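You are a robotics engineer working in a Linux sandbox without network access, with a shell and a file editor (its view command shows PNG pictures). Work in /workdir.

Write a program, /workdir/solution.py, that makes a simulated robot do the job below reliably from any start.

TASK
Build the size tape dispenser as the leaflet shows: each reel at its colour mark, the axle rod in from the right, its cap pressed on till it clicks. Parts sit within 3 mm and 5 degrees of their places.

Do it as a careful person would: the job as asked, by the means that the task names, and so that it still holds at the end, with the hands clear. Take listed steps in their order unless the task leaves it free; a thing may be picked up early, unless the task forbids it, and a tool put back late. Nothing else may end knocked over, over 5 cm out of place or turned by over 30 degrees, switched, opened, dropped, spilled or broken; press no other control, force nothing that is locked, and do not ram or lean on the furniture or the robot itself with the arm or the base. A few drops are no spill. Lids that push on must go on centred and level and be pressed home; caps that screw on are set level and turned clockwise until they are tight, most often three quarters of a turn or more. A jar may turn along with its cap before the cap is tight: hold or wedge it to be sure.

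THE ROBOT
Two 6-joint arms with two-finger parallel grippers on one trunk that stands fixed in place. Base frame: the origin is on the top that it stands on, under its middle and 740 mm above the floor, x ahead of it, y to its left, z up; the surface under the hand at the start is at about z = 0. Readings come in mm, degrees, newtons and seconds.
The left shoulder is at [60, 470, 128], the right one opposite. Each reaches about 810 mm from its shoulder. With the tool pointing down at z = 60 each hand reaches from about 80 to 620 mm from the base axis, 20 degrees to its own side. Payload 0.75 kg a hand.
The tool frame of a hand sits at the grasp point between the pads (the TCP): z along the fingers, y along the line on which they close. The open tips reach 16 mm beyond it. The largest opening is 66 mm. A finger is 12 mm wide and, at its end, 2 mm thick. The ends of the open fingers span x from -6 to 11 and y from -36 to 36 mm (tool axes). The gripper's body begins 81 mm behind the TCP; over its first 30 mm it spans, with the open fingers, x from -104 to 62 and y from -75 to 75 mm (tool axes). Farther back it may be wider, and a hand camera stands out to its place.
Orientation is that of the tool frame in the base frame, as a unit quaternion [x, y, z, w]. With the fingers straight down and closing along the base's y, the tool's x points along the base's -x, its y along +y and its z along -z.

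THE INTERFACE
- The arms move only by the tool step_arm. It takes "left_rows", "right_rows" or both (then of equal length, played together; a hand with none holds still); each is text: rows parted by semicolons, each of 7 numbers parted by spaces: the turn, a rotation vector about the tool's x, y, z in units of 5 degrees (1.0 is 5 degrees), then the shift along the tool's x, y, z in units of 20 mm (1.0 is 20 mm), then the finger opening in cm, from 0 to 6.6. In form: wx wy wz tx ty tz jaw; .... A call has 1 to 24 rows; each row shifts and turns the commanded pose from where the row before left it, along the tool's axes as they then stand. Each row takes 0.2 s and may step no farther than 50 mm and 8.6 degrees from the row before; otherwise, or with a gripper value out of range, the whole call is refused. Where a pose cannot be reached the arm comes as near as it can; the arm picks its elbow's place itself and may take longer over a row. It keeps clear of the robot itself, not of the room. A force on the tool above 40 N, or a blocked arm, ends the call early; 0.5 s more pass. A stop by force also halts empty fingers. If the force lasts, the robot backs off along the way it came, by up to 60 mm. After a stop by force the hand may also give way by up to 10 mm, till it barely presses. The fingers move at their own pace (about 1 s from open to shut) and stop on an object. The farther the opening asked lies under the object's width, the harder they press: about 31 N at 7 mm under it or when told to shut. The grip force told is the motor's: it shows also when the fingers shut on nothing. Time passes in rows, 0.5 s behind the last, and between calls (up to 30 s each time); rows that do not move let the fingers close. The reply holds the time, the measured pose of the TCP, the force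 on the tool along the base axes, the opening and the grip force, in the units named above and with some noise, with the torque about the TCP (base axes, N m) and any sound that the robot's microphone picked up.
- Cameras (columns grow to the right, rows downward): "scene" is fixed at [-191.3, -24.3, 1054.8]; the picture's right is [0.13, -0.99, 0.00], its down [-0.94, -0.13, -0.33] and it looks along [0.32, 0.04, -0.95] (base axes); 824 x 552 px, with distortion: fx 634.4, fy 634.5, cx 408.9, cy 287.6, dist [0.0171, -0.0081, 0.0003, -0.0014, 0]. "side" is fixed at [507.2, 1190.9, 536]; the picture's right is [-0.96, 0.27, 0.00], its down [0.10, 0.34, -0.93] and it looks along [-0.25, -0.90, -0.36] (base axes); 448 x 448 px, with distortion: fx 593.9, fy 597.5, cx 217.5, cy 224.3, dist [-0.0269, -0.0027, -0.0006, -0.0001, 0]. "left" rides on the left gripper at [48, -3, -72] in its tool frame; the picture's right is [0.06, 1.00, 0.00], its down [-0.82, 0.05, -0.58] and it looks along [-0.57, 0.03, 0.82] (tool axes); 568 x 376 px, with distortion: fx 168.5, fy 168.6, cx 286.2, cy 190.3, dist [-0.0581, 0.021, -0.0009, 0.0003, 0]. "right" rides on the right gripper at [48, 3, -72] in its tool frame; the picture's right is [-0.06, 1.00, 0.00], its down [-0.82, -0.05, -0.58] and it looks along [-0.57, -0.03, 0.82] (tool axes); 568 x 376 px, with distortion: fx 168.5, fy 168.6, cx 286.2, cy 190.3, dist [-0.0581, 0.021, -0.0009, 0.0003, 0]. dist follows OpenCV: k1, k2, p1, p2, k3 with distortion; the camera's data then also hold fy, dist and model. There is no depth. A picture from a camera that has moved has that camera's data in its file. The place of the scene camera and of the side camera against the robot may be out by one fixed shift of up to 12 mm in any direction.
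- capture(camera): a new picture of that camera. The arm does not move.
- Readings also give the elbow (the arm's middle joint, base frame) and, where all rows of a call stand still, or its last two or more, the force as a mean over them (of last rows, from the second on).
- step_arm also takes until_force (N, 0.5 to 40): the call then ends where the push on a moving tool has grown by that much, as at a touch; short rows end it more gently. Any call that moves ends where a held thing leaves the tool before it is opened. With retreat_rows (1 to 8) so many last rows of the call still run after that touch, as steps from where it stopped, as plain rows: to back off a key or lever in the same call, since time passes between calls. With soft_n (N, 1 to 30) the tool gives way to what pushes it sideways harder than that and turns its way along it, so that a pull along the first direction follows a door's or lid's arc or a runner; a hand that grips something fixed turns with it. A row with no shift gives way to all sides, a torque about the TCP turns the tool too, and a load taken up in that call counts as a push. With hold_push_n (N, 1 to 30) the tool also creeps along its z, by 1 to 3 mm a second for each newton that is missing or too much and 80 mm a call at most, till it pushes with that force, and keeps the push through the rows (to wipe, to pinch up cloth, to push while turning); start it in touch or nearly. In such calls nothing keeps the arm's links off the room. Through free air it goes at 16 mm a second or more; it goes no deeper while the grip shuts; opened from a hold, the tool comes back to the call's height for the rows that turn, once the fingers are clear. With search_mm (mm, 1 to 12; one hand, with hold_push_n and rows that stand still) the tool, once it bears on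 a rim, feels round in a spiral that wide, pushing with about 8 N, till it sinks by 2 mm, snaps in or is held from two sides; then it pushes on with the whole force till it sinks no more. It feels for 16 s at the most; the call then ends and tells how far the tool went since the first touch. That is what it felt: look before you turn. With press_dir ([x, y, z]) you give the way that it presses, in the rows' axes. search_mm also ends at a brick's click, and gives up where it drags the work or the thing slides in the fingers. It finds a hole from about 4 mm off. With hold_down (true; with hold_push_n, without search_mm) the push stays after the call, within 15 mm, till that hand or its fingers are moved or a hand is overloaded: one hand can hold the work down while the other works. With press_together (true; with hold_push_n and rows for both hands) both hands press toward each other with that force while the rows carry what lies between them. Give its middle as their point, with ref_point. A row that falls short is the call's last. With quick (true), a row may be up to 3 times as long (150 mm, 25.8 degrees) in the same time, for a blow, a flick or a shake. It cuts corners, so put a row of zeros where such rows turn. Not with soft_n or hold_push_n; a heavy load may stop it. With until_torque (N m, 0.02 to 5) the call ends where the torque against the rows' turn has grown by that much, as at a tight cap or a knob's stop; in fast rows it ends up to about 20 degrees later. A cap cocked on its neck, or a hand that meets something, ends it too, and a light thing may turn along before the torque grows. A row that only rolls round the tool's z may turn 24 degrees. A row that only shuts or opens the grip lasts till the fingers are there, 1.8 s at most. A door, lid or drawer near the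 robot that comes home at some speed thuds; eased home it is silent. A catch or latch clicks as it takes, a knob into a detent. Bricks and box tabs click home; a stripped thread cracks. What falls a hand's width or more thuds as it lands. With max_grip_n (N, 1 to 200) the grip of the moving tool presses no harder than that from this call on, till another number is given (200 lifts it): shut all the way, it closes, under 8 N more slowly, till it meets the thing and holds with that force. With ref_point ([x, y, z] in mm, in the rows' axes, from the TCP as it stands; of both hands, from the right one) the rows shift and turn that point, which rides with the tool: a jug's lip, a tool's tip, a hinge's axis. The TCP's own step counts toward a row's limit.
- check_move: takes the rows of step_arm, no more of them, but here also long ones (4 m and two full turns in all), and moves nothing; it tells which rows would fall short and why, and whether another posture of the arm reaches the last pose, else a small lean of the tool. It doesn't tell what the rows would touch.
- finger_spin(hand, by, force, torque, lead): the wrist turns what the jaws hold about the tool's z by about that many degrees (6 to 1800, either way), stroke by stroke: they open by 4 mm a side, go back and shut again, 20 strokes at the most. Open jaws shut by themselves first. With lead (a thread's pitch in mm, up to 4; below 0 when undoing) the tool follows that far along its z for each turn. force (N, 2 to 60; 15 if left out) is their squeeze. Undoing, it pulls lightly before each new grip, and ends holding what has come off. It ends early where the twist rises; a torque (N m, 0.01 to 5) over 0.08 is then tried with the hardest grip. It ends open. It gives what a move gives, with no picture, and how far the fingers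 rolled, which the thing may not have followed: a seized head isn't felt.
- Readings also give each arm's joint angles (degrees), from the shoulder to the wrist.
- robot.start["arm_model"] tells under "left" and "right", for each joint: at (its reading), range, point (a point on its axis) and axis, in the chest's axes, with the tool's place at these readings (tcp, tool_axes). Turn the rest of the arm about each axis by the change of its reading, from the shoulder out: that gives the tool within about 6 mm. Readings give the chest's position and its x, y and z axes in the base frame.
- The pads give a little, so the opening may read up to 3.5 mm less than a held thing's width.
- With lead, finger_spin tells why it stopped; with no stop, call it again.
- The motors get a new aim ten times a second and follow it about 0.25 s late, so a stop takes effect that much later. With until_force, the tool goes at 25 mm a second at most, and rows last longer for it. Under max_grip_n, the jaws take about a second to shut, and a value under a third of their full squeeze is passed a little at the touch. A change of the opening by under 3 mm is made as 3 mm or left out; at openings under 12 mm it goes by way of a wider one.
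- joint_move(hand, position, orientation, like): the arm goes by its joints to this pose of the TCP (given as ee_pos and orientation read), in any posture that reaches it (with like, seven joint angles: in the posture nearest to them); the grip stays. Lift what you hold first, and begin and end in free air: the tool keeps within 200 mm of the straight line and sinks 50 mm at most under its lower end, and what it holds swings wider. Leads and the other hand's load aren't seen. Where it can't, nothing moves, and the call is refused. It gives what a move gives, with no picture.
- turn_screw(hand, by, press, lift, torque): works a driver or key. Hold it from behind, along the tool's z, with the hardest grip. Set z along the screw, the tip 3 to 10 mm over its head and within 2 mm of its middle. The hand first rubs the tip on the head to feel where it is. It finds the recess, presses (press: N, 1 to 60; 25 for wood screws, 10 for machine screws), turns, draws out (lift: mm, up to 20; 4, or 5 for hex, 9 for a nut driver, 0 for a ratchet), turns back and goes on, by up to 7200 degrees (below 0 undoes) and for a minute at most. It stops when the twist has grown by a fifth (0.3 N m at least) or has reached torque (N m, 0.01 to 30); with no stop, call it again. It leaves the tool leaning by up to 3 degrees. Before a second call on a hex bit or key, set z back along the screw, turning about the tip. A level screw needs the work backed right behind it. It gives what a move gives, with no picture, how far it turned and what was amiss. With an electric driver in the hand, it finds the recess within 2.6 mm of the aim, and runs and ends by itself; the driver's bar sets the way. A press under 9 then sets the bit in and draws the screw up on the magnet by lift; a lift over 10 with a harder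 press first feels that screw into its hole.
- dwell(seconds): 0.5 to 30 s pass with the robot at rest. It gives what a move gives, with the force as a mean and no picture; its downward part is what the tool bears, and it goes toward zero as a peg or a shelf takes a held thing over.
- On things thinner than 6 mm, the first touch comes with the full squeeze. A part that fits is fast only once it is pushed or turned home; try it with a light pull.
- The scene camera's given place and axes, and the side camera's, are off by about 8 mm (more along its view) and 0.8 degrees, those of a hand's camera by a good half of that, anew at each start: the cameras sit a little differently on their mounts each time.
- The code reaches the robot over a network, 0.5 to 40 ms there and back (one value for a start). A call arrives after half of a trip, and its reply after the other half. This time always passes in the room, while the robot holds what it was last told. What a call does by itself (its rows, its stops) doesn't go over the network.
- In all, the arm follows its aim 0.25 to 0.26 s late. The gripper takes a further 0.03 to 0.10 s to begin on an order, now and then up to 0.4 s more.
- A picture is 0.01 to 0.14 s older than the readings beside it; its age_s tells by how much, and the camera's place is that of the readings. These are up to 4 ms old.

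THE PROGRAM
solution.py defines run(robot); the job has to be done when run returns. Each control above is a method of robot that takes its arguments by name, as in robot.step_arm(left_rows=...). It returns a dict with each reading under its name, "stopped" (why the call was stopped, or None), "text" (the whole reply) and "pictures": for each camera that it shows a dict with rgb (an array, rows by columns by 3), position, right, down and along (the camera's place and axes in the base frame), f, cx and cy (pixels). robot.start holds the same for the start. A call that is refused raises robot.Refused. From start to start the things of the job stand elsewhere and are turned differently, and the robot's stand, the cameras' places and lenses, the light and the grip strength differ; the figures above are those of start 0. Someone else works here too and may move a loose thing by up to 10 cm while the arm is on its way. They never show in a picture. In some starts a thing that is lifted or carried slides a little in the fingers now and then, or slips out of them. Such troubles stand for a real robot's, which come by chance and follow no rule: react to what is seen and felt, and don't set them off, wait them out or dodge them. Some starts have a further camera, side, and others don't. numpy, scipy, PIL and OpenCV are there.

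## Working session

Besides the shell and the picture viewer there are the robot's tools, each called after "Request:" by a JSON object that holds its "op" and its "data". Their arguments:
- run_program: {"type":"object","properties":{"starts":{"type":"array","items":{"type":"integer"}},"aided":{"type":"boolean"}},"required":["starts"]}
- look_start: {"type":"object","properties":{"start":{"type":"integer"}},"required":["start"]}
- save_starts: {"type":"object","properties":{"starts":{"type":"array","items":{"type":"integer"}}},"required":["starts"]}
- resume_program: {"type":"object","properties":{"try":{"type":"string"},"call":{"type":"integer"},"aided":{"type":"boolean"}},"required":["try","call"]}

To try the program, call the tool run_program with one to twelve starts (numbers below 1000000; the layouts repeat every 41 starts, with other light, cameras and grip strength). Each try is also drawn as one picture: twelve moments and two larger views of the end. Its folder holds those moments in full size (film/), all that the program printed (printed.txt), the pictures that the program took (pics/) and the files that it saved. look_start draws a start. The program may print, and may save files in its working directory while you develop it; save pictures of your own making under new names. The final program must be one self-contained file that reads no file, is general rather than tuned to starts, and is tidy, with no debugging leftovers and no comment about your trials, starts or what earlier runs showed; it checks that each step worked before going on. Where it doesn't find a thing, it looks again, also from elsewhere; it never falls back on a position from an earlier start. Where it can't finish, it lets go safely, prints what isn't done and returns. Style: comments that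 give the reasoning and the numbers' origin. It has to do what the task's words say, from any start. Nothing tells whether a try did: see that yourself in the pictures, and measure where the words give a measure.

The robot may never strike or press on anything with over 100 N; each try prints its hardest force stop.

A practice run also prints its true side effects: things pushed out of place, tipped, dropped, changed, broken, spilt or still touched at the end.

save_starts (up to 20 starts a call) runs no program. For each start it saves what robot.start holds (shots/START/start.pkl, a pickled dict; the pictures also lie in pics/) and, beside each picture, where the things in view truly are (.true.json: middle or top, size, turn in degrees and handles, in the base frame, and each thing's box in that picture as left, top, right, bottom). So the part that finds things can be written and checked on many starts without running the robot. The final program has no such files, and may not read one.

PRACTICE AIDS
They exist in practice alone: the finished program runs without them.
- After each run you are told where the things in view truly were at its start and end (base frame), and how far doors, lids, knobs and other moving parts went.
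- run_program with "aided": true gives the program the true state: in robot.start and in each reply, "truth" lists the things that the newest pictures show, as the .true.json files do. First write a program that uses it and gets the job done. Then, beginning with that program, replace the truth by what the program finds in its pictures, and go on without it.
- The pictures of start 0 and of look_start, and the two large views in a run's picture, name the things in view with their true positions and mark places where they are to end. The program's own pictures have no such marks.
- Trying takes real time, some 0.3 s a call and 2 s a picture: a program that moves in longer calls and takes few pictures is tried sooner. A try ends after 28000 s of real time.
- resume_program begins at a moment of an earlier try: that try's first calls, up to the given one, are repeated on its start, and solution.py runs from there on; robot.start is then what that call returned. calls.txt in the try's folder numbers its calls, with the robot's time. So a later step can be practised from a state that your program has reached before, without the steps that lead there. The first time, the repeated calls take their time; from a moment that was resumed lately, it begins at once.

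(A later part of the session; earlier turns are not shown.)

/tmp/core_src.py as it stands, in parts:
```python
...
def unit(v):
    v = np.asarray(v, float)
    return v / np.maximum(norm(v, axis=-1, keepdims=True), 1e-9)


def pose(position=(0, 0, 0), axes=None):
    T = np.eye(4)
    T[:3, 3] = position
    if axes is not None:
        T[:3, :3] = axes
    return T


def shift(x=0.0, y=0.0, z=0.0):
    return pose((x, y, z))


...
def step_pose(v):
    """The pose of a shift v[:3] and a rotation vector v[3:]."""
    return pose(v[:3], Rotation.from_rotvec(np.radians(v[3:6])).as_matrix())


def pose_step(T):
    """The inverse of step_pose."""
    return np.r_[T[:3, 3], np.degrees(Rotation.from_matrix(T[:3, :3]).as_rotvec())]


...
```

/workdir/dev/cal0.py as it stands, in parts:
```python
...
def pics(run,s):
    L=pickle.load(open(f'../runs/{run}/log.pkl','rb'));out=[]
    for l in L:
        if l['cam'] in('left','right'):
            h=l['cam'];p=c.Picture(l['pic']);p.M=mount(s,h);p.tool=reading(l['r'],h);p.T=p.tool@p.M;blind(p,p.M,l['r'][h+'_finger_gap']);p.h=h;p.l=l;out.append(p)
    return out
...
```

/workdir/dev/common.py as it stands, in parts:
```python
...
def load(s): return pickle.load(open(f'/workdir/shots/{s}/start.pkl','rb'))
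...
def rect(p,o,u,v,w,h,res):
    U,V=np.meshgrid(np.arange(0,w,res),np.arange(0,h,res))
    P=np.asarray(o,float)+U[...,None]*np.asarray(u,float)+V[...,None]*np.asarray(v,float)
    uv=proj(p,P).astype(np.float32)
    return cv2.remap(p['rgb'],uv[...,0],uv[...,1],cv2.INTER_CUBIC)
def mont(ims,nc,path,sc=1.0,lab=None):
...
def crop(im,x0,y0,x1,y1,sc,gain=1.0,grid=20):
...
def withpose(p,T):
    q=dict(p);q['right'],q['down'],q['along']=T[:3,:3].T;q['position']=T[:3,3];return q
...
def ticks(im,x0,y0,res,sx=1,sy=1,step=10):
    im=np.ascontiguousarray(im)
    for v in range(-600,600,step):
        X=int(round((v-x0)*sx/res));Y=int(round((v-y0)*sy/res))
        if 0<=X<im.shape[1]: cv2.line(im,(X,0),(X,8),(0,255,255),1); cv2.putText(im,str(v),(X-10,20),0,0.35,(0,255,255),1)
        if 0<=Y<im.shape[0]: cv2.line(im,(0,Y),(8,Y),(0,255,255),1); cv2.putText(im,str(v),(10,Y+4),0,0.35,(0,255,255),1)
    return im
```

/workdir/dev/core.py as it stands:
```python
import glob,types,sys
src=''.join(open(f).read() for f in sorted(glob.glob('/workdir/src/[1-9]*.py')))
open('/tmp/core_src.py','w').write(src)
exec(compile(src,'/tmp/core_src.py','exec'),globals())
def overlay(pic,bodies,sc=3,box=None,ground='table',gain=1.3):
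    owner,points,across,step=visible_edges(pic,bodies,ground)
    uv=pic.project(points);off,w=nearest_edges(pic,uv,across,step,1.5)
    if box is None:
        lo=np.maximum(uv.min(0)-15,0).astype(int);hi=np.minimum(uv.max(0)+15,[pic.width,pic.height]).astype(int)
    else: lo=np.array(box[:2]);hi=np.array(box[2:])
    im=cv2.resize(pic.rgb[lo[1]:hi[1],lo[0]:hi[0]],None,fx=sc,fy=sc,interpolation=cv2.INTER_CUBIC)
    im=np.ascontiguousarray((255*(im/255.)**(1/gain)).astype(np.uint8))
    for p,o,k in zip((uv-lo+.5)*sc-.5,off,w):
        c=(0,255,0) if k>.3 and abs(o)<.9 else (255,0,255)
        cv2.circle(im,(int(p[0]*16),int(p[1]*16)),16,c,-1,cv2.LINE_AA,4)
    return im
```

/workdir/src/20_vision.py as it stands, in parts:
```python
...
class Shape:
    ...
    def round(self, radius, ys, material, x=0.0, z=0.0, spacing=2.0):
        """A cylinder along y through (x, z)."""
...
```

View /workdir/v/a.png

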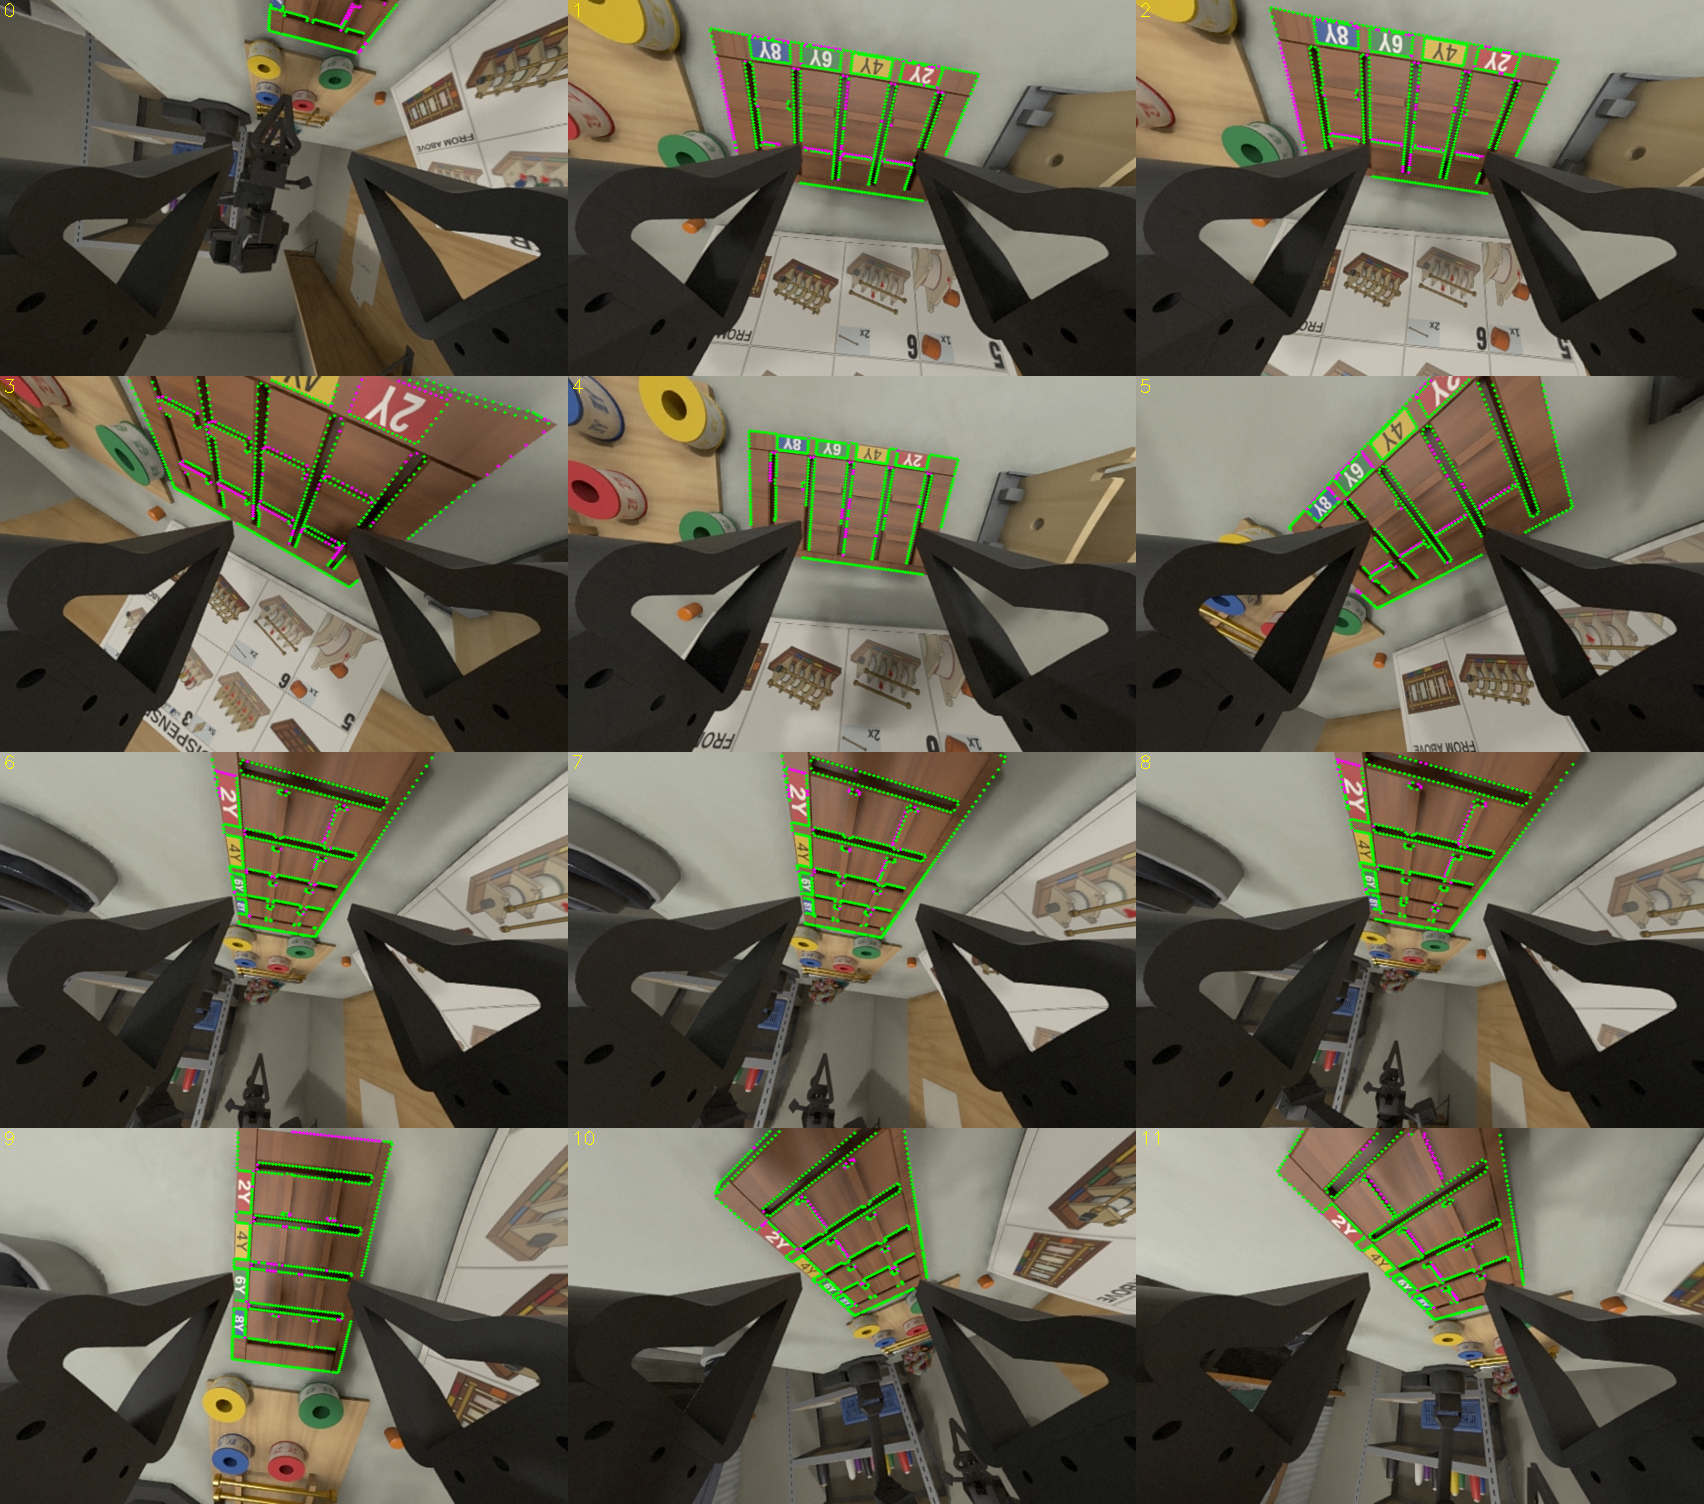

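```bash
cd /workdir/dev; cat > arm1.py <<'E'
from cal0 import *
def fk(m,q):
    T=c.pose(m['tcp'],np.array(m['tool_axes']).T)
    for i in range(6,-1,-1):
        a=np.array(m['axis'][i]);p=np.array(m['point'][i])
        if a.any(): T=c.shift(*p)@c.step_pose(np.r_[0,0,0,c.unit(a)*(q[i]-m['at'][i])])@c.shift(*-p)@T
    return c.shift(0,0,128)@T
J=[0,1,3,4,5,6]
def ik(m,T,q0):
    def f(x):
        q=np.zeros(7);q[J]=x;return c.pose_step(np.linalg.inv(T)@fk(m,q))
    q=np.zeros(7);q[J]=least_squares(f,np.array(q0)[J]).x;return q
if __name__=='__main__':
  R=pickle.load(open('camposes.pkl','rb'))
  for run,s in (('005_start3',3),('006_start8',8),('006_start38',38)):
    P=pics(run,s)
    for h in('left','right'):
        m=load(s)['arm_model'][h]
        D=[(ik(m,p.tool,p.l['r'][h+'_joint angles']),R[s,i][0]@np.linalg.inv(p.M)) for i,p in enumerate(P) if p.h==h and R[s,i][1]>440]
        def f(x):
            r=[]
            for q,T in D:
                q=q.copy();q[J]+=x[:6];r.append(c.pose_step(np.linalg.inv(T)@c.shift(*x[6:9])@fk(m,q)@c.step_pose(x[9:15])))
            return np.r_[(np.array(r)*[1,1,1,2,2,2]).ravel(),x[:6]/3,x[6:9]/20,x[9:12]/1,x[12:]/.3]
        r=least_squares(f,np.zeros(15));E=r.fun[:-15].reshape(-1,6)/[1,1,1,2,2,2]
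        print(s,h,len(D),r.x,'rms',E.std(0))
        if s==38 and h=='left':
            for (q,T),e in zip(D,E): print(q[J].round(0),e,(ik(m,c.shift(*-r.x[6:9])@T@np.linalg.inv(c.step_pose(r.x[9:15])),q)-q)[J])
E
python3 arm1.py
python3 - <<'E'
from cal0 import *
R=pickle.load(open('camposes.pkl','rb'));P=pics('005_start3',3)
def rc(i,o,u,v,w,h,res,g=1.4):
    p=P[i];q=withpose(p.l['pic'],R[3,i][0]);return (255*(rect(q,o,u,v,w,h,res)/255.)**(1/g)).astype(np.uint8)
a=ticks(rc(11,[327-65,193,95],[1,0,0],[0,0,-1],130,105,.17),-65,95,.17,1,-1)
b=crop(P[7].rgb,255,60,445,215,4,1.5);d=crop(P[8].rgb,145,55,345,215,4,1.5);e=crop(P[11].rgb,220,160,380,345,4,1.5)
mont([a,b,d,e],2,'a.png')
E
```

```text
3 left 11 [-0.74  0.41 -0.31  1.33 -0.4   2.53 -4.29  2.4   1.78 -0.64  0.24 -0.22 -0.05 -0.08 -0.03] rms [0.49 0.49 0.37 0.13 0.17 0.09]
3 right 2 [-0.37 -0.19 -0.12  1.72 -0.83 -0.54 -2.51 -4.16 -2.53  0.01  0.    0.   -0.01 -0.03 -0.01] rms [0.18 0.08 0.16 0.16 0.02 0.  ]
8 left 18 [-2.08 -0.4   0.38  5.52 -0.62  1.64 -2.87  2.56 -0.18 -0.71 -0.   -0.11 -0.04 -0.09 -0.02] rms [0.33 0.3  0.19 0.11 0.21 0.07]
8 right 18 [ 0.85  0.46 -0.26 -3.28  0.71 -0.28 -0.51  2.3  -0.48 -0.58  0.33 -0.58 -0.01 -0.04 -0.  ] rms [0.28 0.33 0.25 0.17 0.13 0.13]
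38 left 18 [-0.51 -0.47  0.69  1.38 -1.29 -2.47 -2.16 -0.08 -0.18 -0.67 -0.22 -0.72 -0.03 -0.05  0.02] rms [0.45 0.46 0.29 0.23 0.31 0.09]
[63. 31. 67.  0. 82. 62.] [ 0.34  0.06  0.02  0.16 -0.15 -0.05] [-0.56 -0.25  0.32  1.43 -0.92 -2.57]
[63. 32. 67. -2. 81. 63.] [ 0.21  0.49  0.22  0.18 -0.17  0.03] [-0.52 -0.17  0.14  1.44 -0.79 -2.46]
[ 69.  13. 111. -33.  28. 100.] [-0.12  0.56  0.61 -0.15 -0.14  0.12] [-0.54 -0.57  0.69  1.79 -1.37 -2.76]
[ 56.  41.  47.  12. 100.  57.] [ 0.93 -0.34 -0.05  0.07 -0.3   0.06] [-0.68 -0.14  0.22  1.58 -0.88 -2.5 ]
[63. 35. 65.  0. 81. 18.] [ 0.69 -0.73  0.14 -0.41 -0.34  0.09] [-0.8  -0.19  0.2   1.88 -0.84 -2.75]
[ 55.  12. 101.  19.  48. -45.] [-0.16 -0.11  0.22  0.06  0.22 -0.05] [-0.58 -0.59  0.91  1.62 -1.55 -2.77]
[ 55.  12. 101.  19.  47. -43.] [-0.35  0.31 -0.01  0.18  0.33 -0.12] [-0.51 -0.69  1.16  1.62 -1.87 -2.81]
[ 54.  11. 106.  27.  41. -53.] [-0.2   0.58  0.01  0.08  0.32 -0.12] [-0.51 -0.64  1.09  1.85 -1.73 -3.02]
[ 67.  59.  16.  -7. 119. -26.] [-0.08  0.26  0.29  0.08  0.03  0.1 ] [-0.47 -0.88  1.45  1.35 -1.69 -2.32]
[ 53.  10. 108.  28.  40. -95.] [ 0.47  0.11  0.34  0.25  0.06 -0.14] [-0.45 -0.63  0.92  1.53 -1.61 -2.69]
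[ 52.  23.  88.  26.  62. -90.] [-0.25 -0.46 -0.35 -0.38  0.4  -0.07] [-0.72 -0.12  0.3   1.82 -0.76 -2.92]
[ 51.  24.  87.  28.  63. -90.] [-0.49 -0.4  -0.28 -0.24  0.37 -0.08] [-0.72 -0.21  0.47  1.81 -0.96 -2.95]
[ 65.  17. 101.  -8.  38.  26.] [-0.25  0.64  0.32  0.24  0.16  0.05] [-0.27 -0.53  0.78  0.72 -1.33 -1.67]
[ 59.   9. 114.  14.  26.  51.] [-0.82  0.18  0.31 -0.18  0.1  -0.04] [-0.38 -0.61  0.94  1.38 -1.62 -2.41]
[ 61.  27.  82.   3.  65. 104.] [ 0.58  0.58  0.12  0.47 -0.74  0.05] [-0.94 -0.2   0.24  2.33 -0.76 -3.25]
[50. 27. 86. 27. 62. 83.] [-0.16 -0.68 -0.52 -0.02  0.2  -0.08] [-0.38 -0.56  0.9   1.19 -1.49 -2.38]
[49. 27. 87. 30. 62. 80.] [-0.18 -0.66 -0.31 -0.16  0.26 -0.01] [-0.36 -0.68  1.03  1.17 -1.68 -2.3 ]
[ 52.  16. 106.  31.  37.  32.] [ 0.5  -0.17 -0.29 -0.13 -0.47  0.19] [-0.79 -0.25  0.48  2.09 -0.82 -3.1 ]
38 right 18 [-0.88 -0.4   0.3   2.61 -0.71  0.54 -2.12 -1.52 -0.56 -0.66  0.35 -0.79  0.04 -0.28  0.01] rms [0.43 0.3  0.36 0.21 0.25 0.13]
```

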